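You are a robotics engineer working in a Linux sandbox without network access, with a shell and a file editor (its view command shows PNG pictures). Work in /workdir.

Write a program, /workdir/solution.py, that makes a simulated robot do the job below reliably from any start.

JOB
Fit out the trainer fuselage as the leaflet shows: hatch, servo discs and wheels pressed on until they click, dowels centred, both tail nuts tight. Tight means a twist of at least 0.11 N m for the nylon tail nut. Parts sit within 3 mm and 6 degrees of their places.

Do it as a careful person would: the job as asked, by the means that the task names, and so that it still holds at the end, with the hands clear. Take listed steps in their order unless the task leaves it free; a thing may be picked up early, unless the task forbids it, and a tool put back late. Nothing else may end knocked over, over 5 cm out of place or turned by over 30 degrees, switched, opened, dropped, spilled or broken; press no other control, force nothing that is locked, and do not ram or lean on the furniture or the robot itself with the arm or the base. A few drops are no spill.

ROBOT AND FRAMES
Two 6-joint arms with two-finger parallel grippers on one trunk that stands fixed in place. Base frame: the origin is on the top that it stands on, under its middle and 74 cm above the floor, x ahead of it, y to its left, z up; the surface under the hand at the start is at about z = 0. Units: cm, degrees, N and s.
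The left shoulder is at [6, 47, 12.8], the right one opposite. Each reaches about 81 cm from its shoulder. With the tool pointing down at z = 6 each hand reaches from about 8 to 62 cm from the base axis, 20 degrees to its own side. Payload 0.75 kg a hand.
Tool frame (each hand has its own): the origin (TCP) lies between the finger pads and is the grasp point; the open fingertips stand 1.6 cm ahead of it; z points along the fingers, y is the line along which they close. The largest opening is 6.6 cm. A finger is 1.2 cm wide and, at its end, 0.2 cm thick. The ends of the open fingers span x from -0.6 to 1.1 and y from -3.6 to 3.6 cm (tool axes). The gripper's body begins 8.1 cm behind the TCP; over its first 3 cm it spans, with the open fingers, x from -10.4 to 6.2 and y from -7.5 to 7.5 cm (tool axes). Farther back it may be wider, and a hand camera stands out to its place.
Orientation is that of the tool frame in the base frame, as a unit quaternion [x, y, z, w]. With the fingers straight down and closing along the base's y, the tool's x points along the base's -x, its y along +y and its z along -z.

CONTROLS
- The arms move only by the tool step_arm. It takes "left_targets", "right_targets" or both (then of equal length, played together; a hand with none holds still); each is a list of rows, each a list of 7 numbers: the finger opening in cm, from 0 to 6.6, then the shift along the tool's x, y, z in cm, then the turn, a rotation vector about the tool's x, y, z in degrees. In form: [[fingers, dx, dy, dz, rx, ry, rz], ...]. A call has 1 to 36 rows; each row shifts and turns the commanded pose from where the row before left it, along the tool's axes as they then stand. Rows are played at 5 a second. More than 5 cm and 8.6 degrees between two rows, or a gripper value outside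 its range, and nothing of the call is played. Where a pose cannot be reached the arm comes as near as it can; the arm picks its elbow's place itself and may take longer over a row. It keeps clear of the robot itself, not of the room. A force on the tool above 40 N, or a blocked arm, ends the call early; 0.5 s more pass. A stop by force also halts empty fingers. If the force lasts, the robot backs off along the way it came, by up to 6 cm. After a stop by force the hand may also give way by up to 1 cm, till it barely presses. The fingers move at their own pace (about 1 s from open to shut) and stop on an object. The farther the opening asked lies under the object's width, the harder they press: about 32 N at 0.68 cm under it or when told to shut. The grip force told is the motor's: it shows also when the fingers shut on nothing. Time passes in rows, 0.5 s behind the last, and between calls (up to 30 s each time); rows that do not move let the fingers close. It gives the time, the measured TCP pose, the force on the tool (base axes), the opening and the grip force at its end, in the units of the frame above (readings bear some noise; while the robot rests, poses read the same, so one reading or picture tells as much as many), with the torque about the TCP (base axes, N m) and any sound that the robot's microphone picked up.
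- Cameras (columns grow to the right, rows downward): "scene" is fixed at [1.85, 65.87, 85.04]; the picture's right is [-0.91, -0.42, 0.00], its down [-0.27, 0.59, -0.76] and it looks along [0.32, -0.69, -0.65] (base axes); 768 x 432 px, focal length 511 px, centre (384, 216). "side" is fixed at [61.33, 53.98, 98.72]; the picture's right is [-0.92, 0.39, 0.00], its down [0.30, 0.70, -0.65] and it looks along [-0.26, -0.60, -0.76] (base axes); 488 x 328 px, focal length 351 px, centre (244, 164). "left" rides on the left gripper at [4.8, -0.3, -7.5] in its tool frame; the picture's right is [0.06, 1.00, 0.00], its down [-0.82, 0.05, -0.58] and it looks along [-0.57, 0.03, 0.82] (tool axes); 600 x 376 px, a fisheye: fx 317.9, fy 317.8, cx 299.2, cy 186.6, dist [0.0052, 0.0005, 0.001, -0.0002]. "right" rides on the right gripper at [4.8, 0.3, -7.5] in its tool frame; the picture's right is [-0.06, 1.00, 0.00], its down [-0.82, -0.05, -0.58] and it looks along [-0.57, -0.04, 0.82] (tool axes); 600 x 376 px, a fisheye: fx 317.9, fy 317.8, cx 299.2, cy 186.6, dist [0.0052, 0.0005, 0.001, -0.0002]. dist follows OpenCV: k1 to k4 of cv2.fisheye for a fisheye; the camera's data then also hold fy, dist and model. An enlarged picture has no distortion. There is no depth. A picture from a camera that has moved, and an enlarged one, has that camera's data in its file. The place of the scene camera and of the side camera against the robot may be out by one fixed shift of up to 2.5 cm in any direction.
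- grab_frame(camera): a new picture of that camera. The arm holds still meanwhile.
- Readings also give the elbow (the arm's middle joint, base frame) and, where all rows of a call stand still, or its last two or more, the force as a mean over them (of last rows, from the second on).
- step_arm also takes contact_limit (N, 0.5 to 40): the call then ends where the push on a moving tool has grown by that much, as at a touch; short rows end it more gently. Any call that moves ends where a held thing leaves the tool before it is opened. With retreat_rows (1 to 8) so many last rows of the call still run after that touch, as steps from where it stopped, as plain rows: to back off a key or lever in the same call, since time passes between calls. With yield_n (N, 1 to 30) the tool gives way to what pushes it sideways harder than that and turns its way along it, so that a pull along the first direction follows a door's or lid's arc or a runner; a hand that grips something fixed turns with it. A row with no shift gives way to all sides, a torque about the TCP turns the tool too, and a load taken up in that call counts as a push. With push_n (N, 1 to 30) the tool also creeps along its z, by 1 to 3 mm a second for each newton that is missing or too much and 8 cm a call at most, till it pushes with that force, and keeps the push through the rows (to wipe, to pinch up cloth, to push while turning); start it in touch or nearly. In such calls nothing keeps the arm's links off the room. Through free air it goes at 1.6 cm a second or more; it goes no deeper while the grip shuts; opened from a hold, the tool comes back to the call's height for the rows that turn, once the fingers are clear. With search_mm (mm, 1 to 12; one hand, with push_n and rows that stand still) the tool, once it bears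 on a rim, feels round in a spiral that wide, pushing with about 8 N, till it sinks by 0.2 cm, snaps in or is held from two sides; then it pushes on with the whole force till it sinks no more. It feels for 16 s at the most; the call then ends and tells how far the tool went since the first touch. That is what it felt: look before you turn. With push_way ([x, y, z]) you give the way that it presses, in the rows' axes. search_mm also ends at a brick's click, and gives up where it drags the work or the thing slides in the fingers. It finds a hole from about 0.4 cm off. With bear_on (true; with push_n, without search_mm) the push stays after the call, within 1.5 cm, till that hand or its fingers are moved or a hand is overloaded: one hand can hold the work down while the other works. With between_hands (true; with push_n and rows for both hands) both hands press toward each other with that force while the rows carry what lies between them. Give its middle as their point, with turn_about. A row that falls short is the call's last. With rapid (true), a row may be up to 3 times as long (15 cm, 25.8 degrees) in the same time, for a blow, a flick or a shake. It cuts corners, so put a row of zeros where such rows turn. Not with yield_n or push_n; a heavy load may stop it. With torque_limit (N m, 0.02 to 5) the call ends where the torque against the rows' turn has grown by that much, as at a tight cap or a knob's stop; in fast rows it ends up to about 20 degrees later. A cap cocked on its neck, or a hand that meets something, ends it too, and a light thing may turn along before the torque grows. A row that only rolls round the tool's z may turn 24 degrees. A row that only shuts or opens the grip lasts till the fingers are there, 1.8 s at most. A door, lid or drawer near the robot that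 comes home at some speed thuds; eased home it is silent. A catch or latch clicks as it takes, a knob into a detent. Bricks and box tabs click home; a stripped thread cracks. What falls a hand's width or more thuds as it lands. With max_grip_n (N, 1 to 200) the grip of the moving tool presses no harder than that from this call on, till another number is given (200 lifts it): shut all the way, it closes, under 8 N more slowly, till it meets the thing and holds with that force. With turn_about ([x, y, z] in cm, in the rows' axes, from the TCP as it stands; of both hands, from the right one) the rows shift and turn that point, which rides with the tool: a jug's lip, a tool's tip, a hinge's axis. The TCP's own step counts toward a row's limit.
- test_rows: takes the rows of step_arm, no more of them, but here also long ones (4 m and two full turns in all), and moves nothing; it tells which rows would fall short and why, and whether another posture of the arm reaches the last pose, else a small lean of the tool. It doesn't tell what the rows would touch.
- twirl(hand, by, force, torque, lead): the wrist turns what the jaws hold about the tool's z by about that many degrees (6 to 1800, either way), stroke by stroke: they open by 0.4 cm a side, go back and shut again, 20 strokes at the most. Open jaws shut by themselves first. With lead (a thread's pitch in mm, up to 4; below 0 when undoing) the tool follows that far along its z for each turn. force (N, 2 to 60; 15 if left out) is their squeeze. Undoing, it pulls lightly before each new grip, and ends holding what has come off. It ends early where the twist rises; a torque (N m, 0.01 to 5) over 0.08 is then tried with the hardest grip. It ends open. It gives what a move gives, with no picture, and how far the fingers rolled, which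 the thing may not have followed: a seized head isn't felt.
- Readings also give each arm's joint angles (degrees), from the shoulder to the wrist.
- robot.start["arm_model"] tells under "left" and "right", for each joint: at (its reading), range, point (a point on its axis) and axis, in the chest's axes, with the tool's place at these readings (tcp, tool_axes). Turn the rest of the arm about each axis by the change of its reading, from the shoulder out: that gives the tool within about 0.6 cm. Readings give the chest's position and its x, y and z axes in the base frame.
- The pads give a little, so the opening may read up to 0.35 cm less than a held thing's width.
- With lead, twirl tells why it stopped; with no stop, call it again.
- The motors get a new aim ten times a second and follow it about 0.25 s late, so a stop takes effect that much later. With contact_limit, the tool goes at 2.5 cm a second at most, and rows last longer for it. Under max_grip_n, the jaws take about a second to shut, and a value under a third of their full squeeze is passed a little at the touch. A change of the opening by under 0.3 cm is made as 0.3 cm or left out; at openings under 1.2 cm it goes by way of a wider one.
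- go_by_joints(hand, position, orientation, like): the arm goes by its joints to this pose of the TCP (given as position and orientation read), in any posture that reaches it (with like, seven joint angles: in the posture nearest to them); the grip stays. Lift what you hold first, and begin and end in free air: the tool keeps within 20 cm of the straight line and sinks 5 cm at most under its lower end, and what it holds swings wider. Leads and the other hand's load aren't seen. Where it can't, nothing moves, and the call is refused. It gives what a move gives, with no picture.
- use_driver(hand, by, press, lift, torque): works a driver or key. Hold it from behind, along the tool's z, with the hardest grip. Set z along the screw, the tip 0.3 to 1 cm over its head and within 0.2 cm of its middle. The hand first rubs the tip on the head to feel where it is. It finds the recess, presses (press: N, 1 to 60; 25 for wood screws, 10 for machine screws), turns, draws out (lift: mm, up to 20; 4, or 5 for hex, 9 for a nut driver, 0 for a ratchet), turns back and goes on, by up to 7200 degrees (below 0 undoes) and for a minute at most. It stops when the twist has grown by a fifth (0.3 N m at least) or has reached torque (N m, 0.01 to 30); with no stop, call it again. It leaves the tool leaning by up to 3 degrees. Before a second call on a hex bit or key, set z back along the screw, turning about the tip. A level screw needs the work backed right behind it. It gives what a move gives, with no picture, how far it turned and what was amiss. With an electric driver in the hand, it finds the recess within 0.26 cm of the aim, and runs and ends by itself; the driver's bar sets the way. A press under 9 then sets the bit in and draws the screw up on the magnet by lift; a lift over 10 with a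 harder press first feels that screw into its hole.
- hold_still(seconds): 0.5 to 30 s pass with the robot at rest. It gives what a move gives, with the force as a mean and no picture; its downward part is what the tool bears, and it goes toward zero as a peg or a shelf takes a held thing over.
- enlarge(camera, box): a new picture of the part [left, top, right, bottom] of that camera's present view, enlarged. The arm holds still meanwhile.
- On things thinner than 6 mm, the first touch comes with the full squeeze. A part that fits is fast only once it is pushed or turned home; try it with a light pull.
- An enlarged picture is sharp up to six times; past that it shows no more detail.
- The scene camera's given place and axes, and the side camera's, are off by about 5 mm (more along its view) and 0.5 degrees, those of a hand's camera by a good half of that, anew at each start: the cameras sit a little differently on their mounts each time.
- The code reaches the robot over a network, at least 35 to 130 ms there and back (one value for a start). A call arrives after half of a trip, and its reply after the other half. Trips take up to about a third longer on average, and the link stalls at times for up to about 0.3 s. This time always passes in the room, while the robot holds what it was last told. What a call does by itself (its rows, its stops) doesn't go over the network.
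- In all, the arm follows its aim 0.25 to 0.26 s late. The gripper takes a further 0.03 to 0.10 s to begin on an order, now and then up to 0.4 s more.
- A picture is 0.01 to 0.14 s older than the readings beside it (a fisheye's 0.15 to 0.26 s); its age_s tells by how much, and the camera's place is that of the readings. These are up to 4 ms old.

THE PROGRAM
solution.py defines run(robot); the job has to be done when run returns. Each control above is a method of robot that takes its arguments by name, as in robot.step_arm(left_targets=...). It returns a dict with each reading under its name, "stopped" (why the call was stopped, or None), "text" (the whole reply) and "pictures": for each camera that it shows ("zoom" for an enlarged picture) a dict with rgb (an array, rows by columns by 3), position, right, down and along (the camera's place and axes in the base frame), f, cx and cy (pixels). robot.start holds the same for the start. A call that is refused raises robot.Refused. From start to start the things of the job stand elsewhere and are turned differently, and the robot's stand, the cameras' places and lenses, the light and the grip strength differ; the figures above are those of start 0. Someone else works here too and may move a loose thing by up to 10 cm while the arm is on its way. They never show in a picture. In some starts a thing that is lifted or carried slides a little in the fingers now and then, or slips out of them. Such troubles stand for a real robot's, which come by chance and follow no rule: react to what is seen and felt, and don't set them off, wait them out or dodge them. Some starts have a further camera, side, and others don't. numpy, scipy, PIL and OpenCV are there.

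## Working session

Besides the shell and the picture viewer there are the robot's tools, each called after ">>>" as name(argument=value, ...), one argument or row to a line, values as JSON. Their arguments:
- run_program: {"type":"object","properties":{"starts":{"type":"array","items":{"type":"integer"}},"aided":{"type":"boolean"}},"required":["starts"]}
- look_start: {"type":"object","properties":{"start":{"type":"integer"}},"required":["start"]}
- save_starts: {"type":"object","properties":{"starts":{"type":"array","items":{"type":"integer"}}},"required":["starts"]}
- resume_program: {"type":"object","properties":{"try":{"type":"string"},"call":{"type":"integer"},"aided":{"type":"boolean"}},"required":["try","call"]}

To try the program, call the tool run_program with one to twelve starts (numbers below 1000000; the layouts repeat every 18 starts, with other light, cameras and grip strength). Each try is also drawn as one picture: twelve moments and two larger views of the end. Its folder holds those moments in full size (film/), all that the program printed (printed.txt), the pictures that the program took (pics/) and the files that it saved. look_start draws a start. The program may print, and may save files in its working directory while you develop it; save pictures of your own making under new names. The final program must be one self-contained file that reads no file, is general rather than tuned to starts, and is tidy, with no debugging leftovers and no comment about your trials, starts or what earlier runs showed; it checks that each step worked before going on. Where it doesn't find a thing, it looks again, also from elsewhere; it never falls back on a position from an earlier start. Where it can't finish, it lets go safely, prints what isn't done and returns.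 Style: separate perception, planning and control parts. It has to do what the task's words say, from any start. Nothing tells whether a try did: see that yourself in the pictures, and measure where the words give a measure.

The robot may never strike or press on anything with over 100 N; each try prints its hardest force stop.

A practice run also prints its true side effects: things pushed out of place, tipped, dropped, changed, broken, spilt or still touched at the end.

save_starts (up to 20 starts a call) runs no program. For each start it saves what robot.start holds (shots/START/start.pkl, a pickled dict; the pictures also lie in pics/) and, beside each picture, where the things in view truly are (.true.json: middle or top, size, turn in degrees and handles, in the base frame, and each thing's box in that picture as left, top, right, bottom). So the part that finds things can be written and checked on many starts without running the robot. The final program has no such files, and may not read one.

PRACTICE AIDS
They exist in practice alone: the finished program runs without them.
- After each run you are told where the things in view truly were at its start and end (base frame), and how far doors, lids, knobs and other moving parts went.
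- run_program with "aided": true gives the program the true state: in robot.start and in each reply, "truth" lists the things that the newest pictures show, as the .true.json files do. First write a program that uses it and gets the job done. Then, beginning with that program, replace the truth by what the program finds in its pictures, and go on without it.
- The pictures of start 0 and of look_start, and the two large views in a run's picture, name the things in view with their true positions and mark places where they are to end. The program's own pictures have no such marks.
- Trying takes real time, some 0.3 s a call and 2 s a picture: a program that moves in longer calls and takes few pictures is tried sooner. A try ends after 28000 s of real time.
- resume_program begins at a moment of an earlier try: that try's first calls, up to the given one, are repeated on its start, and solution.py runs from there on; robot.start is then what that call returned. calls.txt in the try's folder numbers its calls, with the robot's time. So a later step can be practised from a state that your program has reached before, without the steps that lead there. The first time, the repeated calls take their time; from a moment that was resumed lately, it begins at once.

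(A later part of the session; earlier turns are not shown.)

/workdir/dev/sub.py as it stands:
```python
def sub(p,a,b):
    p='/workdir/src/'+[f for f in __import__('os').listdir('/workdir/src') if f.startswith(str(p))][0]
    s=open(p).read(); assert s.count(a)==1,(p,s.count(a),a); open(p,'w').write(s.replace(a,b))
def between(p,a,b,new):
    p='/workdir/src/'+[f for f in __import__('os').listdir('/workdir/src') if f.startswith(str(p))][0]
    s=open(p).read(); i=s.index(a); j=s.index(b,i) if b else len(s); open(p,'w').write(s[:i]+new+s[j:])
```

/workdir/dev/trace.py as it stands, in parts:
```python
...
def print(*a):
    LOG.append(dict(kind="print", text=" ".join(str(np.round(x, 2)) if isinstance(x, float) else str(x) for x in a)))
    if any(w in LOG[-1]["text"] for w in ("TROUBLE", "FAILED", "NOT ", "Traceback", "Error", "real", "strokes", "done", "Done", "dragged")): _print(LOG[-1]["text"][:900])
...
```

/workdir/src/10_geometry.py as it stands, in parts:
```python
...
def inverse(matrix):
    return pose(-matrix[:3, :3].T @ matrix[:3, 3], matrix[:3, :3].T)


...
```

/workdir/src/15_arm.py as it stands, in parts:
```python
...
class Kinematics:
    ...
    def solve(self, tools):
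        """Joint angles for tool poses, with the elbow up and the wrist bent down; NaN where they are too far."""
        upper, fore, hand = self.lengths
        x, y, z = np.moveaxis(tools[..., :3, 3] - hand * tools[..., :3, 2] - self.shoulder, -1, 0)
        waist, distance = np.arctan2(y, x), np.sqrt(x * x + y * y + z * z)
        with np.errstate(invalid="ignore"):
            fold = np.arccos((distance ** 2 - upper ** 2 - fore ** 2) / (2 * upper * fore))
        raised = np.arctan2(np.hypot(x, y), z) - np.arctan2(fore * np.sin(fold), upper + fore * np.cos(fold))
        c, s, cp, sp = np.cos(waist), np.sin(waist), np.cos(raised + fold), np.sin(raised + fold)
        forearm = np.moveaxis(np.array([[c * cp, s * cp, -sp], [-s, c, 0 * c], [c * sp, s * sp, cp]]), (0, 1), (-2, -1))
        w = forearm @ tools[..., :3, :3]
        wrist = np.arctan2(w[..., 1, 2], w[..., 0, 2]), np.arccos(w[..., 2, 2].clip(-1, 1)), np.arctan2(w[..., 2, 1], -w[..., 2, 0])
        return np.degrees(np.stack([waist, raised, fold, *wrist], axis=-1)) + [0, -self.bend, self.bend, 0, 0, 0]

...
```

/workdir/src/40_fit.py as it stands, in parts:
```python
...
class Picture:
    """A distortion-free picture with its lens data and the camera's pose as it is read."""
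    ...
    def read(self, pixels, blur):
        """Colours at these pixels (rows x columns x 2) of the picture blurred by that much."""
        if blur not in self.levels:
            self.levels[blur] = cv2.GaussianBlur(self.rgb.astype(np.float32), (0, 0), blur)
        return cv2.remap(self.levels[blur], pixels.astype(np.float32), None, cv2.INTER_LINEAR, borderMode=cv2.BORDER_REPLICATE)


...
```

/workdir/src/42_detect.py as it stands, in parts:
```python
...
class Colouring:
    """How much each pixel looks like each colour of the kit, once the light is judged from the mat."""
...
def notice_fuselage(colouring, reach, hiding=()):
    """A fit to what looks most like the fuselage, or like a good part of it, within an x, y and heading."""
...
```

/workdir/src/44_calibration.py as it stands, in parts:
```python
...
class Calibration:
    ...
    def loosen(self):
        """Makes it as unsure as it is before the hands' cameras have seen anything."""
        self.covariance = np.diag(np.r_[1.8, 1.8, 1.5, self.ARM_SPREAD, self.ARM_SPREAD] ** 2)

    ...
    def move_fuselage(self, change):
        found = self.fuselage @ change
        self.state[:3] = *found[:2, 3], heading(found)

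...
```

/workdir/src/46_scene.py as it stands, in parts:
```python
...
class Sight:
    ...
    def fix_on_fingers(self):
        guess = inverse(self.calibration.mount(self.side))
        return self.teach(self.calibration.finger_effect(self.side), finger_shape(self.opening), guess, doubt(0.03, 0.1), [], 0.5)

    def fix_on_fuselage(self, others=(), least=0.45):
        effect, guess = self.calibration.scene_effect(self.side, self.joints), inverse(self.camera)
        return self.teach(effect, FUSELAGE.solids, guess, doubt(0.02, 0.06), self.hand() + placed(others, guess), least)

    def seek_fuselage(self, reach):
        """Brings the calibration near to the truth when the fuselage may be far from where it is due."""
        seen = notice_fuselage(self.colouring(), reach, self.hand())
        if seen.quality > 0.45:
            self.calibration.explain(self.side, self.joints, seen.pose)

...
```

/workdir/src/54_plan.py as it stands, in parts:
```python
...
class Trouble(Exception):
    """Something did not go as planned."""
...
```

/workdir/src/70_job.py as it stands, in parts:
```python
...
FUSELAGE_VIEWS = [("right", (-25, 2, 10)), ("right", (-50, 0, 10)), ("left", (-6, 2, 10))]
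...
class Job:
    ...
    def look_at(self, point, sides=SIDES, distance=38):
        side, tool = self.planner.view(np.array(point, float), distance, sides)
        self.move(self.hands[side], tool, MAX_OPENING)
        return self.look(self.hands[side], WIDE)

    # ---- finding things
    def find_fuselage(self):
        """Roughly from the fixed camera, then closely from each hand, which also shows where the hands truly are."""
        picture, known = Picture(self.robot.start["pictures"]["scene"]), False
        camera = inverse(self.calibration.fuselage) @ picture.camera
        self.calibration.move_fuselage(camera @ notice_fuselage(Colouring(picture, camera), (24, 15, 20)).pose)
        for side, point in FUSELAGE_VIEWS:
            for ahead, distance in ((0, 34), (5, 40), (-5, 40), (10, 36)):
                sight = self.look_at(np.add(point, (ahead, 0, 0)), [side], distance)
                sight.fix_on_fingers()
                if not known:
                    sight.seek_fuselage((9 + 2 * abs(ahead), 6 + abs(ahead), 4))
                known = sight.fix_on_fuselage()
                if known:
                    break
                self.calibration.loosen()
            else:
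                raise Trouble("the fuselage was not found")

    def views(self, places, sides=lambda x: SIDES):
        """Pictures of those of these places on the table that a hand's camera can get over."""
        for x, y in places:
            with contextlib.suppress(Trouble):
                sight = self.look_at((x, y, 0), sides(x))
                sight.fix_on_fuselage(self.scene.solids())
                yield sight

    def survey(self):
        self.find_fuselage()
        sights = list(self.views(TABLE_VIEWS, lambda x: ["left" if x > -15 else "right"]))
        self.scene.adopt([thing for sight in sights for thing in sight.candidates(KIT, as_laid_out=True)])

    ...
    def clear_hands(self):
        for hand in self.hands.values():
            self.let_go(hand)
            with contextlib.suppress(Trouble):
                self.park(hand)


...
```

```bash
cd /workdir && cat > /tmp/e.py <<'EOF'
exec(open('/workdir/dev/sub.py').read())
sub(15,'''        with np.errstate(invalid="ignore"):
            fold = np.arccos((distance ** 2 - upper ** 2 - fore ** 2) / (2 * upper * fore))
''','''        cosine = (distance ** 2 - upper ** 2 - fore ** 2) / (2 * upper * fore)
        fold = np.where(np.abs(cosine) < 1.03, np.arccos(cosine.clip(-1, 1)), np.nan)
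''')
sub(15,'''NaN where they are too far."""''','''NaN where they are clearly too far."""''')
between(70,'    def find_fuselage(self):','    def views(','''    def find_fuselage(self):
        """Roughly from the fixed camera, then closely from each hand, which also shows where the hands truly are."""
        picture = Picture(self.robot.start["pictures"]["scene"])
        camera = inverse(self.calibration.fuselage) @ picture.camera
        self.calibration.move_fuselage(camera @ notice_fuselage(Colouring(picture, camera), (24, 15, 20)).pose)
        for number, (side, point) in enumerate(FUSELAGE_VIEWS):
            self.sight_fuselage(side, point, number > 0)

    def sight_fuselage(self, side, point, known):
        for ahead, distance in ((0, 34), (5, 40), (-5, 40), (10, 36), (0, 42)):
            with contextlib.suppress(Trouble):
                sight = self.look_at(np.add(point, (ahead, 0, 0)), [side], distance)
                sight.fix_on_fingers()
                if not known:
                    sight.seek_fuselage((9 + 2 * abs(ahead), 6 + abs(ahead), 4))
                if sight.fix_on_fuselage():
                    return
                known = False
                self.calibration.loosen()
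        raise Trouble("the fuselage was not found")

''')
EOF
python /tmp/e.py; cat > dev/x7.py <<'EOF'
TIME_LIMIT = 600
def experiment(robot):
    job = Job(robot); job.survey()
    print("done survey", len(job.scene.loose), job.hands["left"].joints, job.calibration.state[:3])
    job.clear_hands()
EOF
./build.sh dev/trace.py dev/x7.py; cat src/10_geometry.py src/20_solids.py src/30_shapes.py src/32_parts.py
```

```text
2595 solution.py
import contextlib
import copy
import itertools

import cv2
import numpy as np
from scipy import ndimage
from scipy.optimize import minimize
from scipy.spatial import ConvexHull
from scipy.spatial.transform import Rotation

# ======================================================================================================
# GEOMETRY  (centimetres and degrees; a pose is a 4 x 4 matrix)
# ======================================================================================================
UP = np.array([0.0, 0.0, 1.0])
RANDOM = np.random.default_rng(1)


def pose(position=(0, 0, 0), turn=None):
    matrix = np.eye(4)
    matrix[:3, 3] = position
    if turn is not None:
        matrix[:3, :3] = turn
    return matrix


def shift(x=0.0, y=0.0, z=0.0):
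    return pose((x, y, z))


def spin(axis, degrees):
    """A turn about "x", "y", "z" or a unit vector."""
    axis = np.eye(3)["xyz".index(axis)] if isinstance(axis, str) else np.asarray(axis, float)
    return pose(turn=turn_matrix(axis * np.radians(degrees)))


def turn_matrix(vector):
    return cv2.Rodrigues(np.asarray(vector, float))[0]


def turn_vector(matrix):
    return Rotation.from_matrix(matrix[:3, :3]).as_rotvec()


def inverse(matrix):
    return pose(-matrix[:3, :3].T @ matrix[:3, 3], matrix[:3, :3].T)


def apply(matrix, points):
    return np.asarray(points, float) @ matrix[:3, :3].T + matrix[:3, 3]


def unit(vector):
    vector = np.asarray(vector, float)
    return vector / np.maximum(np.linalg.norm(vector, axis=-1, keepdims=True), 1e-12)


def circling(way, sizes, step):
    """Vectors of these sizes across a way, each turned on by `step` degrees."""
    first, turns = unit(np.cross(way, [1, 0, 0])), np.radians(step * np.arange(len(sizes)))
    return sizes[:, None] * (np.outer(np.cos(turns), first) + np.outer(np.sin(turns), np.cross(way, first)))


def swing(pivot, start, end):
    """The small turn about a pivot that brings one point into line with another."""
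    return pose(pivot, turn_matrix(np.cross(unit(start - pivot), unit(end - pivot)))) @ pose(-pivot)


def angle_between(first, second):
    return np.degrees(np.linalg.norm(turn_vector(inverse(first) @ second)))


def heading(matrix):
    return np.degrees(np.arctan2(matrix[1, 0], matrix[0, 0]))


def lean(matrix):
    return np.degrees(np.arccos(np.clip(matrix[2, 2], -1, 1)))


def wrap(degrees, period=360.0):
    return (degrees + period / 2) % period - period / 2


def blend(first, second, share):
    turn = first[:3, :3] @ turn_matrix(share * turn_vector(inverse(first) @ second))
    return pose(first[:3, 3] + share * (second[:3, 3] - first[:3, 3]), turn)


def twist_pose(twist):
    """The small motion [shift, turn in radians] as a pose."""
    return pose(twist[:3], turn_matrix(twist[3:]))


def pose_twist(matrix):
    return np.r_[matrix[:3, 3], turn_vector(matrix)]


def adjoint(matrix):
    """Carries a twist from a frame into the frame in which that one has this pose."""
    turn, (x, y, z) = matrix[:3, :3], matrix[:3, 3]
    result = np.kron(np.eye(2), turn)
    result[:3, 3:] = np.array([[0, -z, y], [z, 0, -x], [-y, x, 0]]) @ turn
    return result


def doubt(shifts, turns, frame=None):
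    """Covariance of a twist with these deviations (cm, degrees) along and about the axes of a frame."""
    spread = np.r_[np.broadcast_to(shifts, 3), np.radians(np.broadcast_to(turns, 3))]
    root = np.diag(spread) if frame is None else adjoint(frame) * spread
    return root @ root.T


def carried(covariance, frame):
    return adjoint(frame) @ covariance @ adjoint(frame).T


# ======================================================================================================
# SHAPES: everything is a union of convex solids
# ======================================================================================================
COLOURS = {
    "mat": (90, 108, 100), "red": (170, 48, 44), "white": (215, 217, 217), "ply": (185, 165, 126),
    "brown": (82, 58, 42), "black": (36, 37, 38), "foam": (46, 46, 54), "navy": (24, 28, 66),
    "blue": (48, 76, 146), "yellow": (200, 158, 40), "slate": (66, 71, 76), "rack": (94, 106, 122),
    "cream": (218, 217, 202), "beech": (134, 102, 70), "brass": (140, 122, 80), "lining": (176, 174, 168),
    "steel": (150, 152, 156), "hole": (70, 70, 70),
}
COLOUR_NAMES = list(COLOURS)
LOG_COLOURS = np.log(np.array(list(COLOURS.values())) + 20.0)
CHANGEABLE = np.array([name in ("steel", "brass", "hole") for name in COLOUR_NAMES])
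DULL = np.array([name in ("steel", "hole", "lining", "slate") for name in COLOUR_NAMES])


class Solid:
    """The convex hull of points. `faces` gives other colours by outward direction; a solid that is not `traced`
    hides what lies behind it but its own outline is not looked for."""

    def __init__(self, points, colour, faces=(), traced=True):
        self.points = np.asarray(points, float)
        self.colour, self.faces, self.traced = colour, faces, traced
        self.planes = None

    def prepare(self):
        if self.planes is not None:
            return self
        hull = ConvexHull(self.points)
        _, first, face = np.unique(np.round(hull.equations, 5) + 0.0, axis=0, return_index=True, return_inverse=True)
        self.planes, face = hull.equations[first], face.ravel()
        facet, corner = np.nonzero(face[:, None] < face[hull.neighbors])
        self.ends = np.c_[hull.simplices[facet, (corner + 1) % 3], hull.simplices[facet, (corner + 2) % 3]]
        self.sides = np.c_[face[facet], face[hull.neighbors[facet, corner]]]
        normals = self.planes[:, :3]
        self.sharp = np.sum(normals[self.sides[:, 0]] * normals[self.sides[:, 1]], axis=1) < 0.6
        self.paint = np.full(len(normals), COLOUR_NAMES.index(self.colour))
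        for direction, colour in self.faces:
            self.paint[normals @ direction > 0.9] = COLOUR_NAMES.index(colour)
        self.centre = (self.points.min(0) + self.points.max(0)) / 2
        self.radius = np.linalg.norm(self.points - self.centre, axis=1).max()
        return self

    def moved(self, matrix, traced=None):
        other = copy.copy(self.prepare())
        other.points, other.centre = apply(matrix, self.points), apply(matrix, self.centre)
        normals = self.planes[:, :3] @ matrix[:3, :3].T
        other.planes = np.c_[normals, self.planes[:, 3] - normals @ matrix[:3, 3]]
        other.traced = self.traced if traced is None else self.traced and traced
        return other


def placed(solids, matrix, traced=None):
    return [solid.moved(matrix, traced) for solid in solids]


def span(size):
    return (-size / 2, size / 2) if np.isscalar(size) else size


def box(x, y, z, colour, rounding=0.0, **more):
    """Each extent is a pair of bounds, or a width about zero."""
    low, high = np.sort([span(x), span(y), span(z)], axis=1).T
    signs = np.array(list(itertools.product((-1, 1), repeat=3)))
    corners = np.where(signs < 0, low + rounding, high - rounding)
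    if rounding:
        octant = unit([p for p in itertools.product(range(5), repeat=3) if sum(p) == 4])
        corners = (corners[:, None] + rounding * signs[:, None] * octant).reshape(-1, 3)
    return Solid(corners, colour, **more)


def prism(outline, axis, bounds, colour, **more):
    return Solid([np.insert(np.array(p, float), "xyz".index(axis), b) for b in span(bounds) for p in outline], colour, **more)


def turned(profile, axis, centre, colour, sides=24, **more):
    """A turned solid from (radius, place along the axis) pairs; `centre` holds the two other coordinates."""
    angles = np.arange(sides) * 2 * np.pi / sides
    ring = np.c_[np.cos(angles), np.sin(angles)]
    points = [np.insert(ring * radius + centre, "xyz".index(axis), at, axis=1) for radius, at in profile]
    return Solid(np.vstack(points), colour, **more)


def rod(radius, axis, centre, bounds, colour, **more):
    return turned([(radius, at) for at in span(bounds)], axis, centre, colour, **more)


def cast(solids, rays):
    """Depth, colour index and normal of what rays from the origin meet first."""
    depth, paint, normal = np.full(len(rays), np.inf), np.zeros(len(rays), int), np.zeros((len(rays), 3))
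    directions = unit(rays)
    for solid in solids:
        reach = solid.centre @ solid.centre - solid.radius ** 2
        near = np.nonzero(directions @ solid.centre > np.sqrt(reach))[0] if reach > 0 else np.arange(len(rays))
        if not len(near):
            continue
        slope = rays[near] @ solid.planes[:, :3].T
        slope[slope == 0] = 1e-12
        crossing = -solid.planes[:, 3] / slope
        entries = np.where(slope < 0, crossing, -np.inf)
        face = entries.argmax(1)
        entry = entries[np.arange(len(near)), face]
        hit = (entry < np.where(slope > 0, crossing, np.inf).min(1)) & (entry > 0) & (entry < depth[near])
        depth[near[hit]], paint[near[hit]] = entry[hit], solid.paint[face[hit]]
        normal[near[hit]] = solid.planes[face[hit], :3]
    return depth, paint, normal


# The fuselage's frame: origin on the table under the firewall, x towards the nose, y to the aircraft's left.
RIM, TRAY, BAY_FLOOR, TAIL_SEAT = 13.0, 11.4, 8.2, 13.2
POCKETS = ((-16.0, 1.55, 2.65), (-21.0, 1.45, 2.3), (-25.5, 1.05, 2.05), (-29.9, 1.05, 2.05), (-34.3, 1.05, 2.05))
DOWEL_HOLES, DOWEL_HEIGHT = (-13.4, -37.6), 12.1
STUD_X, STUD_Y, STUD_TOP = -55.35, 3.3, 15.43
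AXLE_X, AXLE_Z, COLLAR_Y, AXLE_END = -9.5, 4.0, 8.8, 11.0
END_WALL, BACK_WALL, TAPE_LINE = -76.5, -30.5, 26.0


def fuselage_shape():
    tray = dict(z=(TRAY - 0.5, TRAY), colour="brown", faces=[(UP, "ply")])
    solids = [box(x, 7.2, (6, RIM), "ply") for x in ((-0.5, 0), (-12.5, -12), (-39, -38.5))]
    front = -12.5
    for x, half_length, half_width in POCKETS:
        solids.append(box((x + half_length, front), 7.2, **tray))
        front = x - half_length
        solids += [box((front, x + half_length), (side * half_width, side * 3.6), **tray) for side in (1, -1)]
    solids += [
        box((-38.5, front), 7.2, **tray),
        box((-23.5, -12.5), 7.2, (6, 9.9), "foam", traced=False),
        box((-38.5, -23.5), 7.2, (6, 6.4), "foam", traced=False),
        box((-12, -0.5), 7.2, (6, BAY_FLOOR), "ply"),
        box((-2.5, -2.0), 4.3, (BAY_FLOOR, 8.9), "black"),
        box((-11.7, -11.2), 4.3, (BAY_FLOOR, 8.9), "black"),
        Solid([(x, side * y, z) for x, y, heights in ((-39, 4, (6, RIM)), (-59.3, 0.9, (11, 12.92)))
               for side in (1, -1) for z in heights], "red"),
        box((STUD_X - 3, STUD_X + 3), 9.04, (12.92, TAIL_SEAT), "ply"),
        box((-45.5, -1.5), 10.95, (0, 0.8), "brown"),
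        rod(1.4, "z", (2.2, 0), (9, 14.4), "steel", sides=12, traced=False),
        box((0, 5.7), 3.6, (8, 11), "steel", traced=False),
        turned([(1.8, 5.7), (1.7, 6.85), (1.2, 8), (0.1, 9.2)], "x", (0, 10), "red", sides=16),
        prism([(y, edge * z) for y, z in ((-10.5, 0.1), (-7, 0.9), (7, 0.9), (10.5, 0.1)) for edge in (1, -1)], "x", 0.7, "black",
              traced=False).moved(shift(6.33, 0, 10) @ spin("x", -17)),
    ]
    for x in (-4.0, -32.5):
        solids.append(box((x - 0.75, x + 0.75), 8.0, (0.8, 6), "brown"))
        solids += [box((x - 0.75, x + 0.75), (side * 4.02, side * 5.19), (0.8, 8.48), "brown") for side in (1, -1)]
    for side in (1, -1):
        outward = np.array([0, side, 0])
        leg = (AXLE_X - 1.1, AXLE_X + 1.1)
        solids += [
            box((-39, 0), (side * 3.6, side * 4.01), (6, RIM), "ply", faces=[(outward, "white"), (-outward, "lining")]),
            box((-39, 0), (side * 4.0, side * 4.015), (8.72, 10.62), "red"),
            box((-39, 0), (side * 4.0, side * 4.015), (7.88, 8.32), "navy"),
            box((-5.23, -2.0), (side * 2.12, side * 2.63), (BAY_FLOOR, 8.9), "black"),
            box((-11.7, -8.46), (side * 2.12, side * 2.63), (BAY_FLOOR, 8.9), "black"),
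            turned([(0.2, TAIL_SEAT), (0.2, STUD_TOP - 0.15), (0.11, STUD_TOP)], "z", (STUD_X, side * STUD_Y), "steel", sides=12),
            prism([(side * 3.5, 6.08), (side * 8.5, 5.11), (side * 8.5, 4.8), (side * 3.5, 5.77)], "x", leg, "steel"),
            box(leg, (side * 8.2, side * 8.5), (2.99, 5.11), "steel"),
            rod(0.47, "y", (AXLE_X, AXLE_Z), (side * 8.5, side * COLLAR_Y), "steel", sides=16),
            turned([(0.19, side * COLLAR_Y), (0.19, side * (AXLE_END - 0.15)), (0.11, side * AXLE_END)], "y", (AXLE_X, AXLE_Z),
                   "steel", sides=12),
        ]
        solids += [rod(0.35, "y", (x, DOWEL_HEIGHT), (side * 3.595, side * 4.015), "hole") for x in DOWEL_HOLES]
    return solids


def bench_shape():
    """The table, the walls, the leaflets on their shelves and the other kit beyond the tape."""
    leaflet = [(-13.75, 10.65), (-26.2, 38.3), (BACK_WALL, 38.3), (BACK_WALL, 10.65)]
    return [
        box((-90, 90), (-50, 70), (-9, 0), "mat"), box((-99, END_WALL), (-50, 90), (0, 120), "lining"),
        box((-90, 90), (-50, BACK_WALL), (0, 120), "lining"), prism(leaflet, "x", (-58.5, -16.5), "white"),
        box((-59.1, -15.85), (BACK_WALL, -13.3), (9.3, 10.65), "ply"), prism(leaflet, "x", (35, 80), "white"),
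        *[box((x - 0.6, x + 0.6), (BACK_WALL, -15.1), (0, 9.3), "ply") for x in (-57.5, -17.5)],
        box((35, 80), (BACK_WALL, -13.3), (0, 10.65), "ply"), box((TAPE_LINE + 2.5, 80), (-14, 22), (0, 4), "beech"),
        box((34, 80), (-14, 22), (0, 9), "black")]


class Kind:
    """A sort of thing. Its frame lies under its middle, x forward; it looks the same after `period` degrees about z.
    `mark` is the colour by which it is first noticed; `stand` is what it is laid out on, at the height `raised`;
    `fallen` are the other ways in which it can lie on the table."""

    def __init__(self, name, solids, mark, period=360, stand=(), raised=0.0, fallen=()):
        self.name, self.solids, self.mark, self.period = name, solids, COLOUR_NAMES.index(mark), period
        self.stand, self.rests = stand, [shift(z=raised), *fallen]
        self.points = np.vstack([solid.points for solid in solids])
        self.centre = (self.points.min(0) + self.points.max(0)) / 2
        self.radius = np.linalg.norm(self.points - self.centre, axis=1).max()
        self.marked_area = max(ConvexHull(solid.points[:, :2]).volume for solid in solids if solid.colour == mark)


def mirrored(outline):
    return [(x, side * y) for x, y in outline for side in (1, -1)]


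def bore(radius, centre, top):
    return rod(radius, "z", centre, (top - 0.1, top + 0.004), "hole", sides=16)


SHAFT_Y, SHAFT_TOP, FLANGE = 1.0, 4.2, 2.62
WHEEL_RADIUS, WHEEL_HALF_WIDTH, DOWEL_HALF_LENGTH, FIN_THICKNESS, RIB_Y = 2.697, 0.845, 5.8, 0.6, 6.8
DOWEL_TIP = (0, -DOWEL_HALF_LENGTH, 0)
TYRE = [(radius, side * y) for radius, y in ((WHEEL_RADIUS, 0), (2.61, 0.46), (2.34, 0.76), (2.07, WHEEL_HALF_WIDTH)) for side in (1, -1)]

FUSELAGE = Kind("fuselage", fuselage_shape(), "red")
TANK = Kind("tank", [
    box(8.6, 4, (0, 3.8), "cream", 0.6), rod(0.87, "x", (0, 2.38), (4.3, 4.8), "black"),
    prism([(2.41, 0), (1.01, 0.8), (1.01, -0.8)], "z", (3.7, 3.804), "red"),
    *[rod(0.16, "x", (y, 2.35), (4.3, 5.6), "brass", sides=8) for y in (0.4, -0.4)]], "cream")
HATCH = Kind("hatch", [
    box(12.4, 8, (0.48, 0.96), "red", 0.18), box(3.4, 1.6, (0.7, 2.2), "white", 0.26),
    box(10.8, 6.9, (0, 0.48), "ply", traced=False)], "red", 180)
PACK = Kind("battery pack", [box(3, 5.2, (0, 2.8), "yellow", 0.37)], "yellow", 180)
RECEIVER = Kind("receiver", [box(2.8, 4.5, (0, 1.8), "slate", 0.18), box(2.2, 3.8, (1.7, 1.82), "white")], "white", 180)
SERVO = Kind("servo", [
    box(2, 4, (0, 3.6), "blue", 0.15), box(1.9, 5.4, (FLANGE, 2.83), "blue"), rod(0.8, "z", (0, SHAFT_Y), (3.5, 3.8), "blue"),
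    turned([(0.26, 3.8), (0.26, 4.12), (0.2, SHAFT_TOP)], "z", (0, SHAFT_Y), "brass", sides=12)], "blue")
DISC = Kind("servo disc", [
    turned([(1.16, 0.38), (1.2, 0.42), (1.2, 0.8), (1.16, 0.84)], "z", (0, 0), "white", sides=32),
    rod(0.6, "z", (0, 0), (0, 0.38), "white"), turned([(0.3, 0.84), (0.24, 0.92)], "z", (0, 0), "steel", sides=16)], "white", 0)
DOWEL_END = [(0.29, 3.7), (0.29, 5.68), (0.21, DOWEL_HALF_LENGTH)]
DOWEL = Kind("dowel", [
    turned([(radius, side * y) for radius, y in DOWEL_END[1:] for side in (1, -1)], "y", (0, 0), "beech", sides=12)],
    "beech", 180, [box(2, (side * 3, side * 4.1), (-1.9, -0.1), "rack") for side in (1, -1)] + [box(3.3, 8.2, (-1.9, -1.6), "rack")],
    1.9, [shift(z=0.3)])
DOWEL_ENDS = Kind("ends of a dowel", [
    turned([(radius, side * y) for radius, y in DOWEL_END], "y", (0, 0), "beech", sides=12) for side in (1, -1)], "beech", 180)
TAILPLANE = Kind("tailplane", [
    prism(mirrored([(4.0, 0), (1.8, 12), (0.6, 13), (-2.8, 13), (-3.6, 12.2)]), "z", (0, 0.6), "white"),
    *[box((-3.5, 1.7), (side * 8.6, side * 11.4), (0.5, 0.604), "red") for side in (1, -1)],
    *[bore(0.26, (0, side * STUD_Y), 0.6) for side in (1, -1)]], "white", 360,
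    [box(7, (side * RIB_Y - 0.5, side * RIB_Y + 0.5), (-1.8, 0), "rack") for side in (1, -1)] + [box(7, 14, (-1.8, -1.5), "rack")],
    1.8, [shift()])
FIN = Kind("fin", [
    box(4, 9, (0, 0.4), "brown", faces=[(UP, "ply")]),
    prism([(4.0, 0.4), (-0.2, 10.4), (-1.2, 11.2), (-3.6, 11.2), (-4.4, 10), (-3.8, 0.4)], "y", FIN_THICKNESS, "red"),
    box((-3.9, 0.5), FIN_THICKNESS + 0.01, (6.72, 8.18), "white"),
    *[bore(0.26, (0, side * STUD_Y), 0.4) for side in (1, -1)]], "red")
NUT = Kind("tail nut", [rod(0.9, "z", (0, 0), (0, 1.1), "black"), bore(0.24, (0, 0), 1.1)], "black", 0)
WHEEL = Kind("wheel", [
    turned(TYRE, "y", (0, 0), "black", sides=36), rod(1.43, "y", (0, 0), 1.7, "lining"), rod(0.25, "y", (0, 0), 1.71, "hole", sides=12)],
    "black", 180, [box(4.2, 2.9, (-3.07, -2.15), "rack"), box(8.6, 3.7, (-3.07, -2.75), "rack")], 3.07)


PADS = shift(0.3, 0, 1.2)


def finger_shape(opening):
    """Both fingers in the tool's frame."""
    root = [(-1.93, 0.49, -3.2), (1.73, 0.28, -3.2), (-2.1, 2.3, -3.2), (1.78, 2.36, -3.2)]
    tip = [(x, y, 1.6) for x in (-0.14, 0.87) for y in (-0.016, 0.15)]
    bulge = [(-2.57, 0.67, -5), (-2.57, 2.7, -5), (2.62, 0.8, -4.45), (2.62, 2.63, -4.45), (2.8, 0.8, -5.2), (2.8, 2.7, -5.2)]
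    bulge += [(x, y, -8) for x in (-2, 2) for y in (0.45, 2.7)]
    return [Solid([(x, side * (y + opening / 2), z) for x, y, z in points], "black")
            for side in (1, -1) for points in (root + tip, root + bulge)]


def gripper_shape():
    """The gripper behind the fingers: rail, camera and its stalk, motor, the block on its back, and the wrist."""
    rail = prism([(-1.9, -8), (1.9, -8), (-3, -10.4), (2.8, -10.4)], "y", 15, "black")
    extents = [((2.8, 6.2), 2.8, (-10.4, -7.9)), ((-4, 1.5), 3.6, (-17, -10)), ((-10.6, -4), 4.8, (-14, -9.7)), (8, 8, (-24, -14))]
    return [rail] + [box(*extent, "black") for extent in extents]
```

>>> run_program(
  starts=[53],
)

```text
start 53: the program ran to its end; ended at 97 s after 28 calls; force stops 0; side effects: none; picture: runs/040_start53/film.png
truly, at the start (base frame, cm): fuel tank middle [35.6, 25.6, 1.9], turned -85.0 degrees; receiver pack middle [24.8, -15.0, 1.4], turned -83.0 degrees; radio receiver middle [33.8, -9.1, 0.9], turned -91.0 degrees; tray servo middle [23.5, -21.4, 2.1], turned -90.0 degrees; tray servo middle [26.2, -26.1, 2.1], turned -67.0 degrees; tray servo middle [15.4, -23.9, 2.1], turned -75.0 degrees; wing dowel middle [26.5, -0.7, 1.9], turned -96.0 degrees; wing dowel middle [26.1, -3.8, 1.9], turned -96.0 degrees; tailplane middle [46.4, -51.3, 2.1], turned -111.0 degrees; tail fin middle [57.8, 21.6, 5.6], turned -69.0 degrees; tank hatch middle [22.6, 12.3, 1.1], turned -89.0 degrees; servo disc middle [34.8, -19.8, 0.5], turned -92.0 degrees; servo disc middle [34.2, -25.3, 0.5], turned -114.0 degrees; servo disc middle [24.3, -31.1, 0.5], turned -106.0 degrees; nylon tail nut middle [30.2, -46.5, 0.6], turned -70.0 degrees; nylon tail nut middle [24.6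, -37.9, 0.6], turned -91.0 degrees
truly, at the end (base frame, cm): fuel tank middle [35.6, 25.6, 1.9], turned -85.0 degrees; receiver pack middle [24.8, -15.0, 1.4], turned -83.0 degrees; radio receiver middle [33.8, -9.1, 0.9], turned -91.0 degrees; tray servo middle [23.5, -21.4, 2.1], turned -90.0 degrees; tray servo middle [26.2, -26.1, 2.1], turned -67.0 degrees; tray servo middle [15.4, -23.9, 2.1], turned -75.0 degrees; wing dowel middle [26.5, -0.7, 1.9], turned -96.0 degrees; wing dowel middle [26.1, -3.8, 1.9], turned -96.0 degrees; tailplane middle [46.4, -51.3, 2.1], turned -111.0 degrees; tail fin middle [57.8, 21.6, 5.6], turned -69.0 degrees; tank hatch middle [22.6, 12.3, 1.1], turned -89.0 degrees; servo disc middle [34.8, -19.8, 0.5], turned -92.0 degrees; servo disc middle [34.2, -25.3, 0.5], turned -114.0 degrees; servo disc middle [24.3, -31.1, 0.5], turned -106.0 degrees; nylon tail nut middle [30.2, -46.5, 0.6], turned -70.0 degrees; nylon tail nut middle [24.6, -37.9, 0.6], turned -91.0 degrees
done survey 18 [ -0.24 -28.07 103.96   0.39  99.76  -0.62] [44.55 12.32 89.46]
real 159 cpu 56
```

```bash
cd /workdir && grep -l "slipped\|not in the hand" runs/*/printed.txt | while read f; do echo "$f: $(grep -h 'TROUBLE\|Stopped\|Done' $f | cut -c1-150 | head -6 | tr '\n' '|')"; done; echo; grep -h "not where it was at" runs/0[23]*/printed.txt | awk '{print $1,$2}' | sort | uniq -c; cat src/42_detect.py src/50_room.py
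```

```text
runs/024_start6/printed.txt: tailplane TROUBLE it slipped out of the fingers|left tail nut TROUBLE stopped in row 7 (right hand): the held thing left the tool; the commanded pose is now the measured one|
runs/025_start10/printed.txt: servo disc 1 TROUBLE it is not in the hand as it was at [-40.12  10.27   0.43] from [-40.12  10.27   0.43]|servo disc 1 TROUBLE it is not in the hand as it was at [-40.09  10.26   0.46] from [-40.09  10.26   0.46]|servo disc 1 TROUBLE it is not in the hand as it was at [-40.21  10.16   0.4 ] from [-40.21  10.16   0.4 ]|servo disc 3 TROUBLE it is not in the hand as it was at [-34.34   8.73   0.51] from [-34.34   8.73   0.51]|servo disc 3 TROUBLE it is not in the hand as it was at [-34.18   8.9    0.52] from [-34.18   8.9    0.52]|servo disc 3 TROUBLE it is not where it was at [-34.11   9.02   0.45] from [-34.11   9.02   0.45]|
runs/025_start11/printed.txt: front dowel TROUBLE it is not in the hand as it was at [-18.27  15.75   1.79] from [-18.27  15.75   1.79]|front dowel TROUBLE it is not in the hand as it was at [-15.33  16.29   1.83] from [-15.33  16.29   1.83]|front dowel TROUBLE it is not in the hand as it was at [-15.65  16.53   1.82] from [-15.65  16.53   1.82]|front dowel TROUBLE stopped (right hand): the arm was blocked; the commanded pose is now the measured one at [-15.67  16.39   1.82] from [-15.67  16.3|front dowel TROUBLE it slipped out of the fingers at [-13.38   2.66  14.38] from [-13.49   2.69  11.62]|front dowel TROUBLE out of reach at [-19.26  15.67   1.88] from [-19.26  15.67   1.88]|
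runs/025_start12/printed.txt: servo disc 2 TROUBLE stopped in row 9 (right hand): the force on the tool passed its limit at 40 N (the readings are from after the stop); the command|TROUBLE in putting back it slipped out of the fingers|servo disc 2 TROUBLE it is not in the hand as it was at [-34.95   9.58   0.45] from [-34.95   9.58   0.45]|servo disc 2 TROUBLE it is not in the hand as it was at [-34.84   9.41   0.53] from [-34.84   9.41   0.53]|TROUBLE in putting back it is not in the hand as it was|servo disc 2 TROUBLE it is not in the hand as it was at [-34.23   9.61   0.47] from [-34.23   9.61   0.47]|
runs/025_start13/printed.txt: fin TROUBLE it is not in the hand as it was at [ 12.03 -16.2    5.78] from [ 12.03 -16.2    5.78]|fin TROUBLE it is not where it was at [-27.21  31.52   5.64] from [-27.21  31.52   5.64]|
runs/025_start15/printed.txt: front dowel TROUBLE it is not in the hand as it was at [-13.41   0.54  12.29] from [-13.41   0.54  12.29]|front dowel TROUBLE stopped (right hand): the arm was blocked; the commanded pose is now the measured one at [-10.25  13.56   1.66] from [-10.25  13.5|front dowel TROUBLE it is not in the hand as it was at [-10.18  13.6    1.81] from [-10.18  13.6    1.81]|right wheel TROUBLE stopped in row 9 (left hand): the arm was blocked; the commanded pose is now the measured one at [ -9.56 -10.81   3.92] from [15.9|right wheel TROUBLE it does not go in at [23.75 24.55  2.74] from [23.75 24.55  2.74]|right wheel TROUBLE it does not go in at [23.8  24.72  2.75] from [23.8  24.72  2.75]|
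runs/025_start5/printed.txt: tank TROUBLE it is not where it was at [15.61 10.55  1.76] from [15.61 10.55  1.76]|servo disc 1 TROUBLE it is not in the hand as it was at [-46.69  11.06   0.18] from [-46.69  11.06   0.18]|TROUBLE in putting back it slipped out of the fingers|servo disc 1 TROUBLE it does not go in at [-31.94  11.42   0.12] from [-31.94  11.42   0.12]|servo disc 1 TROUBLE it does not go in at [-31.76  11.72   0.15] from [-31.76  11.72   0.15]|servo disc 1 TROUBLE it does not go in at [-31.67  12.06   0.17] from [-31.67  12.06   0.17]|
runs/025_start7/printed.txt: tank TROUBLE it is not where it was at [15.8   6.79  1.78] from [15.8   6.79  1.78]|hatch TROUBLE it is not in the hand as it was at [-4.02 12.66  1.08] from [-4.02 12.66  1.08]|TROUBLE in putting back it is not in the hand as it was|servo 2 TROUBLE it slipped out of the fingers at [-35.73  15.35  11.41] from [-39.58  21.16   2.07]|servo 2 TROUBLE it is not where it was at [-39.22  18.57   2.01] from [-39.22  18.57   2.01]|servo 2 TROUBLE it is not where it was at [-39.22  18.61   2.01] from [-39.22  18.61   2.01]|
runs/025_start8/printed.txt: hatch TROUBLE it is not where it was at [-2.23 11.16  1.08] from [-2.23 11.16  1.08]|front dowel TROUBLE stopped (left hand): the force on the tool passed its limit at 45 N (the readings are from after the stop); the commanded pose is |TROUBLE in putting back it is not in the hand as it was|front dowel TROUBLE stopped (left hand): the arm was blocked; the commanded pose is now the measured one at [-14.6   14.84   1.85] from [-14.6   14.84|front dowel TROUBLE it is not where it was at [-13.21   1.39  11.83] from [-13.21   1.39  11.83]|front dowel TROUBLE the fingers missed it at [-22.76  14.81   1.81] from [-22.76  14.81   1.81]|
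runs/026_start12/printed.txt: servo disc 3 TROUBLE it is not in the hand as it was at [-34.99   9.53   0.51] from [-34.99   9.53   0.51]|front dowel TROUBLE it is not in the hand as it was at [-10.12  13.79   1.75] from [-10.12  13.79   1.75]|rear dowel TROUBLE it is not where it was at [-13.02  12.1    1.87] from [-13.02  12.1    1.87]|rear dowel TROUBLE it is not where it was at [-16.36  12.68   1.85] from [-16.36  12.68   1.85]|rear dowel TROUBLE it is not where it was at [-16.4   13.35   1.86] from [-16.4   13.35   1.86]|rear dowel TROUBLE the fingers missed it at [-16.03  12.45   1.88] from [-16.03  12.45   1.88]|
runs/026_start5/printed.txt: servo disc 3 TROUBLE it is not in the hand as it was at [-36.89   9.15   0.49] from [-36.89   9.15   0.49]|right wheel TROUBLE out of reach at [ 6.33 27.47  2.8 ] from [ 6.33 27.47  2.8 ]|
runs/030_start0/printed.txt: fin TROUBLE it slipped out of the fingers at [ 15.08 -17.48   7.82] from [ 14.78 -17.33   5.82]|fin TROUBLE it is not where it was at [ 10.92 -20.28   5.68] from [ 10.92 -20.28   5.68]|
runs/030_start1/printed.txt: fin TROUBLE it is not where it was at [ 10.05 -17.95   5.54] from [ 10.05 -17.95   5.54]|fin TROUBLE it slipped out of the fingers at [ 17.78 -23.32   8.88] from [ 17.2  -23.25   5.62]|fin TROUBLE it slipped out of the fingers at [ 16.05 -23.03   7.52] from [ 15.78 -23.16   5.47]|
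runs/031_start24/printed.txt: rear dowel TROUBLE it slipped out of the fingers at [-37.61  10.42  12.12] from [-16.41  16.64   1.84]|Stopped at the rear dowel: no grip reaches both the part and its place. Not done: rear dowel, tailplane, fin, left tail nut, right tail nut, right whe|

      1 battery pack
      4 fin TROUBLE
      7 front dowel
      3 hatch TROUBLE
      2 left tail
      5 left wheel
      3 rear dowel
      1 right wheel
      5 servo 2
      1 servo 3
      2 servo disc
      2 tailplane TROUBLE
      7 tank TROUBLE


# ======================================================================================================
# PERCEPTION: noticing things by their colours
# ======================================================================================================
WORK_AREA = np.array([[END_WALL, BACK_WALL], [TAPE_LINE + 2, 46]])


def within(points, area):
    return np.all((points[..., :2] > area[0]) & (points[..., :2] < area[1]), axis=-1)


class Colouring:
    """How much each pixel looks like each colour of the kit, once the light is judged from the mat."""

    def __init__(self, picture, camera, hiding=()):
        """`camera` is the camera's pose over the table; what the solids `hiding` (in its frame) cover is left out."""
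        self.picture, self.camera, self.palette, self.maps = picture, camera, tone(LOG_COLOURS), {}
        self.clear = np.ones(picture.rgb.shape[:2], np.uint8)
        for solid in hiding:
            if solid.points[:, 2].max() > 1:
                corners = picture.project(np.maximum(solid.points, [-np.inf, -np.inf, 1]))
                cv2.fillConvexPoly(self.clear, cv2.convexHull(corners.astype(np.int32)), 0)
        tones = tone(np.log(cv2.GaussianBlur(picture.rgb.astype(np.float32), (0, 0), 1.0) + 20))
        coarse = tones[::6, ::6]
        spots = self.spot(np.stack(np.meshgrid(*[np.arange(0, n, 6) for n in picture.size]), axis=-1), 0)
        table = within(spots, WORK_AREA) & (self.clear[::6, ::6] > 0)
        mat = self.commonest(coarse[table] if table.sum() > 200 else coarse.reshape(-1, 3), self.palette[0])
        bare = np.exp(-0.5 * np.sum(((coarse - mat) / [0.3, 0.03, 0.04]) ** 2, axis=2))
        light = cv2.GaussianBlur(bare[..., None] * (coarse - mat), (0, 0), 9) / (cv2.GaussianBlur(bare, (0, 0), 9)[..., None] + 0.02)
        change = tones - cv2.resize((mat + light).astype(np.float32), tuple(picture.size))
        self.tones = change + self.palette[0].astype(np.float32)
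        bright, green, blue = np.moveaxis(cv2.GaussianBlur(change, (0, 0), 1.0), -1, 0)
        misfit = (bright / np.where(bright > 0, 0.3, 0.9)) ** 2 + (green / 0.05) ** 2 + (blue / np.where(blue > 0, 0.08, 0.25)) ** 2
        self.ground = 1 / (1 + misfit ** 3)

    def spot(self, pixels, height):
        """Where the rays through these pixels come down to that height."""
        rays = self.picture.rays(pixels) @ self.camera[:3, :3].T
        return self.camera[:3, 3] + rays * (height - self.camera[2, 3]) / np.minimum(rays[..., 2:], -1e-3)

    @staticmethod
    def commonest(tones, usual):
        trials, voters = tones[::1 + len(tones) // 200], tones[::1 + len(tones) // 1500]
        votes = np.exp(-0.5 * np.sum(((trials[:, None] - voters) / [0.15, 0.025, 0.03]) ** 2, axis=2)).sum(1)
        best = trials[np.argmax(votes * np.exp(-0.5 * np.sum(((trials - usual) / [0.6, 0.1, 0.25]) ** 2, axis=1)))]
        weights = np.exp(-0.5 * np.sum(((tones - best) / [0.2, 0.03, 0.04]) ** 2, axis=1))
        return weights @ tones / weights.sum()

    def likeness(self, colour):
        """From 0 to 1 for each pixel; the more a colour stands out from the mat, the more it may vary."""
        if colour not in self.maps:
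            contrast = np.abs(self.palette[colour] - self.palette[0])
            spread = np.array([0.2, 0.05, 0.06]) + [0.25, 0.22, 0.22] * np.r_[contrast[0], [np.hypot(*contrast[1:])] * 2]
            misfit = ((self.tones - self.palette[colour]) / (spread * (2.2 if CHANGEABLE[colour] else 1))).astype(np.float32)
            self.maps[colour] = (1 - self.ground) / (1 + (np.einsum("ijk,ijk->ij", misfit, misfit) / 5) ** 3)
        return self.maps[colour]


class Template:
    """The colours due at points of a thing, as seen from a place, and the points round it that lie off it."""

    def __init__(self, kind, eye, count=200):
        view = pose(eye, Rotation.align_vectors([kind.centre - eye], [UP])[0].as_matrix())
        corners = apply(inverse(view), kind.points)
        flat, distance = corners[:, :2] / corners[:, 2:], np.linalg.norm(kind.centre - eye)
        rim = 0.6 / distance
        low, high = flat.min(0) - 1.2 * rim, flat.max(0) + 1.2 * rim
        step = min(np.sqrt(np.prod(high - low)) / 24, 0.5 / distance)
        grid = np.stack(np.meshgrid(np.arange(low[0], high[0], step), np.arange(low[1], high[1], step)), axis=-1)
        rays = np.c_[grid.reshape(-1, 2), np.ones(grid[..., 0].size)]
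        depth, paint, _ = cast(placed(kind.solids, inverse(view)), rays)
        hit = np.isfinite(depth)
        gap, nearest = ndimage.distance_transform_edt(~hit.reshape(grid.shape[:2]), return_indices=True)
        nearest = np.ravel_multi_index(nearest, gap.shape).ravel()
        groups = np.where(hit, paint + 1, 0)
        keep = np.nonzero((gap.ravel() * step <= rim * 1.01) & ~(hit & DULL[paint]))[0]
        chance = np.bincount(groups[keep])[groups[keep]] ** -0.5
        keep = RANDOM.choice(keep, count, p=chance / chance.sum())
        self.points = apply(view, rays[keep] * depth[nearest[keep], None])
        self.colours, self.inside = paint[nearest[keep]], hit[keep]

    def scores(self, colouring, poses, least_seen=0.85):
        """From 0 to 1, for the thing at each of these poses over the table."""
        picture, views = colouring.picture, inverse(colouring.camera) @ poses
        pixels = picture.project(self.points @ views[:, :3, :3].transpose(0, 2, 1) + views[:, None, :3, 3])
        columns, rows = np.moveaxis(np.rint(pixels).clip(0, picture.size - 1).astype(int), -1, 0)
        seen = picture.contains(pixels) & (colouring.clear[rows, columns] > 0)
        likeness = np.empty(seen.shape)
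        for colour in np.unique(self.colours):
            some = self.colours == colour
            likeness[:, some] = colouring.likeness(colour)[rows[:, some], columns[:, some]]
        inside, outside = seen & self.inside, seen & ~self.inside
        filled = np.sum(likeness * inside, axis=1) / (inside.sum(1) + 1)
        spilt = np.sum((0.6 * likeness + 0.4 - 0.4 * colouring.ground[rows, columns]) * outside, axis=1) / (outside.sum(1) + 1)
        return filled * (1 - spilt) * np.minimum(1, seen.mean(1) / least_seen)


def on_table(places):
    """Poses from rows of x, y and heading."""
    poses = np.tile(np.eye(4), (len(places), 1, 1))
    poses[:, :3, :3] = Rotation.from_rotvec(np.radians(places[:, 2:]) * UP).as_matrix()
    poses[:, :2, 3] = places[:, :2]
    return poses


def climb(score, place, spread):
    """A random search for the best x, y and heading near a place, in steps along the thing's own axes."""
    for shrink in (1, 1, 0.7, 0.5, 0.35, 0.2):
        steps = RANDOM.normal(size=(50, 3)) * (RANDOM.random((50, 3)) < 0.6) * spread * shrink
        places = np.vstack([place, place + apply(spin("z", place[2]), steps)])
        values = score(places)
        place = places[values.argmax()]
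    return values.max(), place


def blobs(colouring, colour, area):
    """Pixels where about that many square pixels of a colour lie together."""
    likeness = colouring.likeness(colour) * colouring.clear
    _, _, stats, centres = cv2.connectedComponentsWithStats((likeness > 0.5).astype(np.uint8))
    misfit = np.abs(np.log(stats[1:, cv2.CC_STAT_AREA] / area))
    found = [centres[1 + i] for i in np.argsort(misfit)[:10] if misfit[i] < 1.5]
    small, width = cv2.resize(likeness, None, fx=0.25, fy=0.25, interpolation=cv2.INTER_AREA), np.sqrt(area) / 12
    peaks = cv2.GaussianBlur(small, (0, 0), width) - cv2.GaussianBlur(small, (0, 0), 2.5 * width)
    rows, columns = np.nonzero((peaks == ndimage.maximum_filter(peaks, 2 * int(2 * width) + 1)) & (peaks > 0.15))
    for index in np.argsort(-peaks[rows, columns])[:5]:
        pixel = np.array([columns[index], rows[index]]) * 4 + 1.5
        if all(np.linalg.norm(pixel - other) > 0.5 * np.sqrt(area) for other in found):
            found.append(pixel)
    return found


def notice(kind, rest, colouring):
    """Scores and poses of what looks like this kind, lying on the table in that way."""
    camera, eye, found = colouring.camera, colouring.camera[:3, 3], []
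    height = apply(rest, kind.centre)[2]
    area = kind.marked_area * (colouring.picture.f * camera[2, 2] / (eye[2] - height)) ** 2
    for pixel in blobs(colouring, kind.mark, area):
        spot = colouring.spot(pixel, height)
        if not within(spot, WORK_AREA):
            continue
        trials = []
        for turn in np.arange(0, kind.period or 1, 20 if kind.radius < 5 else 12) - kind.period / 2:
            start = shift(*spot[:2]) @ spin("z", turn) @ rest
            template = Template(kind, apply(inverse(start), eye))
            score = lambda places, template=template: template.scores(colouring, on_table(places) @ rest)
            marks = apply(start, template.points[template.inside & (template.colours == kind.mark)])
            if len(marks):
                marks = np.vstack([marks.mean(0), marks[:24]])
                moves = colouring.spot(pixel, marks[:, 2:]) - marks
                places = np.c_[spot[:2] + moves[:, :2], np.full(len(marks), turn)]
                values = score(places)
                trials.append((values.max(), score, places[values.argmax()]))
        spread = np.r_[0.2 + 0.07 * np.ptp(apply(rest, kind.points), axis=0)[:2], 6]
        best = [climb(score, place, spread) for value, score, place in sorted(trials, key=lambda t: -t[0])[:4] if value > 0.15]
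        found += [(value, shift(x, y) @ spin("z", wrap(turn, kind.period or 1)) @ rest) for value, (x, y, turn) in best if value > 0.35]
    return sorted(found, key=lambda f: -f[0])


def notice_fuselage(colouring, reach, hiding=()):
    """A fit to what looks most like the fuselage, or like a good part of it, within an x, y and heading."""
    ticks = [np.arange(-size, size + 0.1, step) for size, step in zip(reach, (1.5, 1.5, 4))]
    places, view = np.array(list(itertools.product(*ticks))), inverse(colouring.camera)
    template = Template(FUSELAGE, FUSELAGE.centre + 100 * unit(colouring.camera[:3, 3] - FUSELAGE.centre), 600)
    score = lambda some: template.scores(colouring, on_table(some), 0.25)
    values = np.concatenate([score(some) for some in np.array_split(places, 1 + len(places) // 300)])
    found = []
    for _ in range(5):
        start = places[values.argmax()]
        values[np.linalg.norm(places[:, :2] - start[:2], axis=1) < 3.1] = 0
        value, place = climb(score, start, np.array([0.8, 0.8, 1.5]))
        guess = view @ on_table(place[None])[0]
        leeway = doubt(0.4, 2) + doubt([1, 1, 0.5], [0, 0, 2], guess @ pose(FUSELAGE.centre))
        seen = fit([colouring.picture], FUSELAGE.solids, guess, leeway, hiding)
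        found.append((value * seen.quality, seen))
    return max(found, key=lambda f: f[0])[1]


# ======================================================================================================
# PLANNING: room to move
# ======================================================================================================
def skin(solids, spacing, margin=0.0):
    """Balls (x, y, z, radius) spread over the surface of solids."""
    points = []
    for solid in solids:
        for corners in solid.points[ConvexHull(solid.points).simplices]:
            n = int(1.5 * np.linalg.norm(corners - np.roll(corners, 1, 0), axis=1).max() / spacing) + 1
            points.append(np.array([(i, j, n - i - j) for i in range(n + 1) for j in range(n + 1 - i)]) @ corners / n)
    points = np.vstack(points)
    points = points[np.argsort(-np.linalg.norm(points - points.mean(0), axis=1))]
    points = points[np.unique(np.floor(points / spacing), axis=0, return_index=True)[1]]
    return np.c_[points, np.full(len(points), margin)]


def moved_balls(matrix, balls):
    return np.c_[apply(matrix, balls[:, :3]), balls[:, 3]]


FINGER_BALLS = np.vstack([skin(finger_shape(0)[:1], 0.55), skin(finger_shape(0)[1:2], 1.2)])
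FINGER_BALLS[:, 3] = 0.03 * (1.6 - FINGER_BALLS[:, 2])
BODY_BALLS = skin(gripper_shape(), 1.5, 0.4)
FINE_FINGER_BALLS, FINE_BODY_BALLS = skin(finger_shape(0)[:2], 0.3, 0.06), skin(gripper_shape(), 0.45)


def hand_balls(opening, finger=FINGER_BALLS):
    finger = finger + [0, opening / 2, 0, 0]
    return np.vstack([finger, finger * [1, -1, 1, 1]])


def arm_balls(links):
    """The upper arm and the forearm, from the frames of the joints."""
    shoulder, elbow, wrist = links[[1, 2, 4], :3, 3]
    knuckle = shoulder + links[1, :3, 2] * (links[1, :3, 2] @ (elbow - shoulder))
    housing = [point + side * links[1, :3, 1] for point in (knuckle, elbow) for side in (2, -2)]
    return np.c_[np.vstack([np.linspace(shoulder, knuckle, 7)[3:], housing, np.linspace(elbow, wrist, 8)]), np.full(16, 4.2)]


class Room:
    """Solids to keep clear of."""

    def __init__(self, solids):
        self.solids = [solid.prepare() for solid in solids]
        self.low = np.array([solid.points.min(0) for solid in self.solids])
        self.high = np.array([solid.points.max(0) for solid in self.solids])

    def gap(self, balls, most):
        """The least distance between balls and solids, as far as it is less than `most`."""
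        points, radii = balls[:, :3], balls[:, 3]
        low, high = (points - radii[:, None]).min(0), (points + radii[:, None]).max(0)
        apart = np.linalg.norm(np.maximum(np.maximum(self.low - high, low - self.high), 0), axis=1)
        for index in np.argsort(apart):
            if apart[index] >= max(most, 1e-6):
                break
            beyond = np.maximum(self.low[index] - points, points - self.high[index])
            boxed = np.maximum(beyond, 0)
            boxed = np.sqrt(np.einsum("ij,ij->i", boxed, boxed))
            near = np.nonzero(boxed - radii < max(most, 1e-6))[0]
            if len(near):
                planes = self.solids[index].planes
                distance = (points[near] @ planes[:, :3].T + planes[:, 3]).max(1)
                most = min(most, (np.where(boxed[near] > 0, np.maximum(distance, boxed[near]), distance) - radii[near]).min())
        return most

    def hand_gap(self, tool, opening, most):
        return self.gap(moved_balls(tool, BODY_BALLS), self.gap(moved_balls(tool, hand_balls(opening)), most))
```

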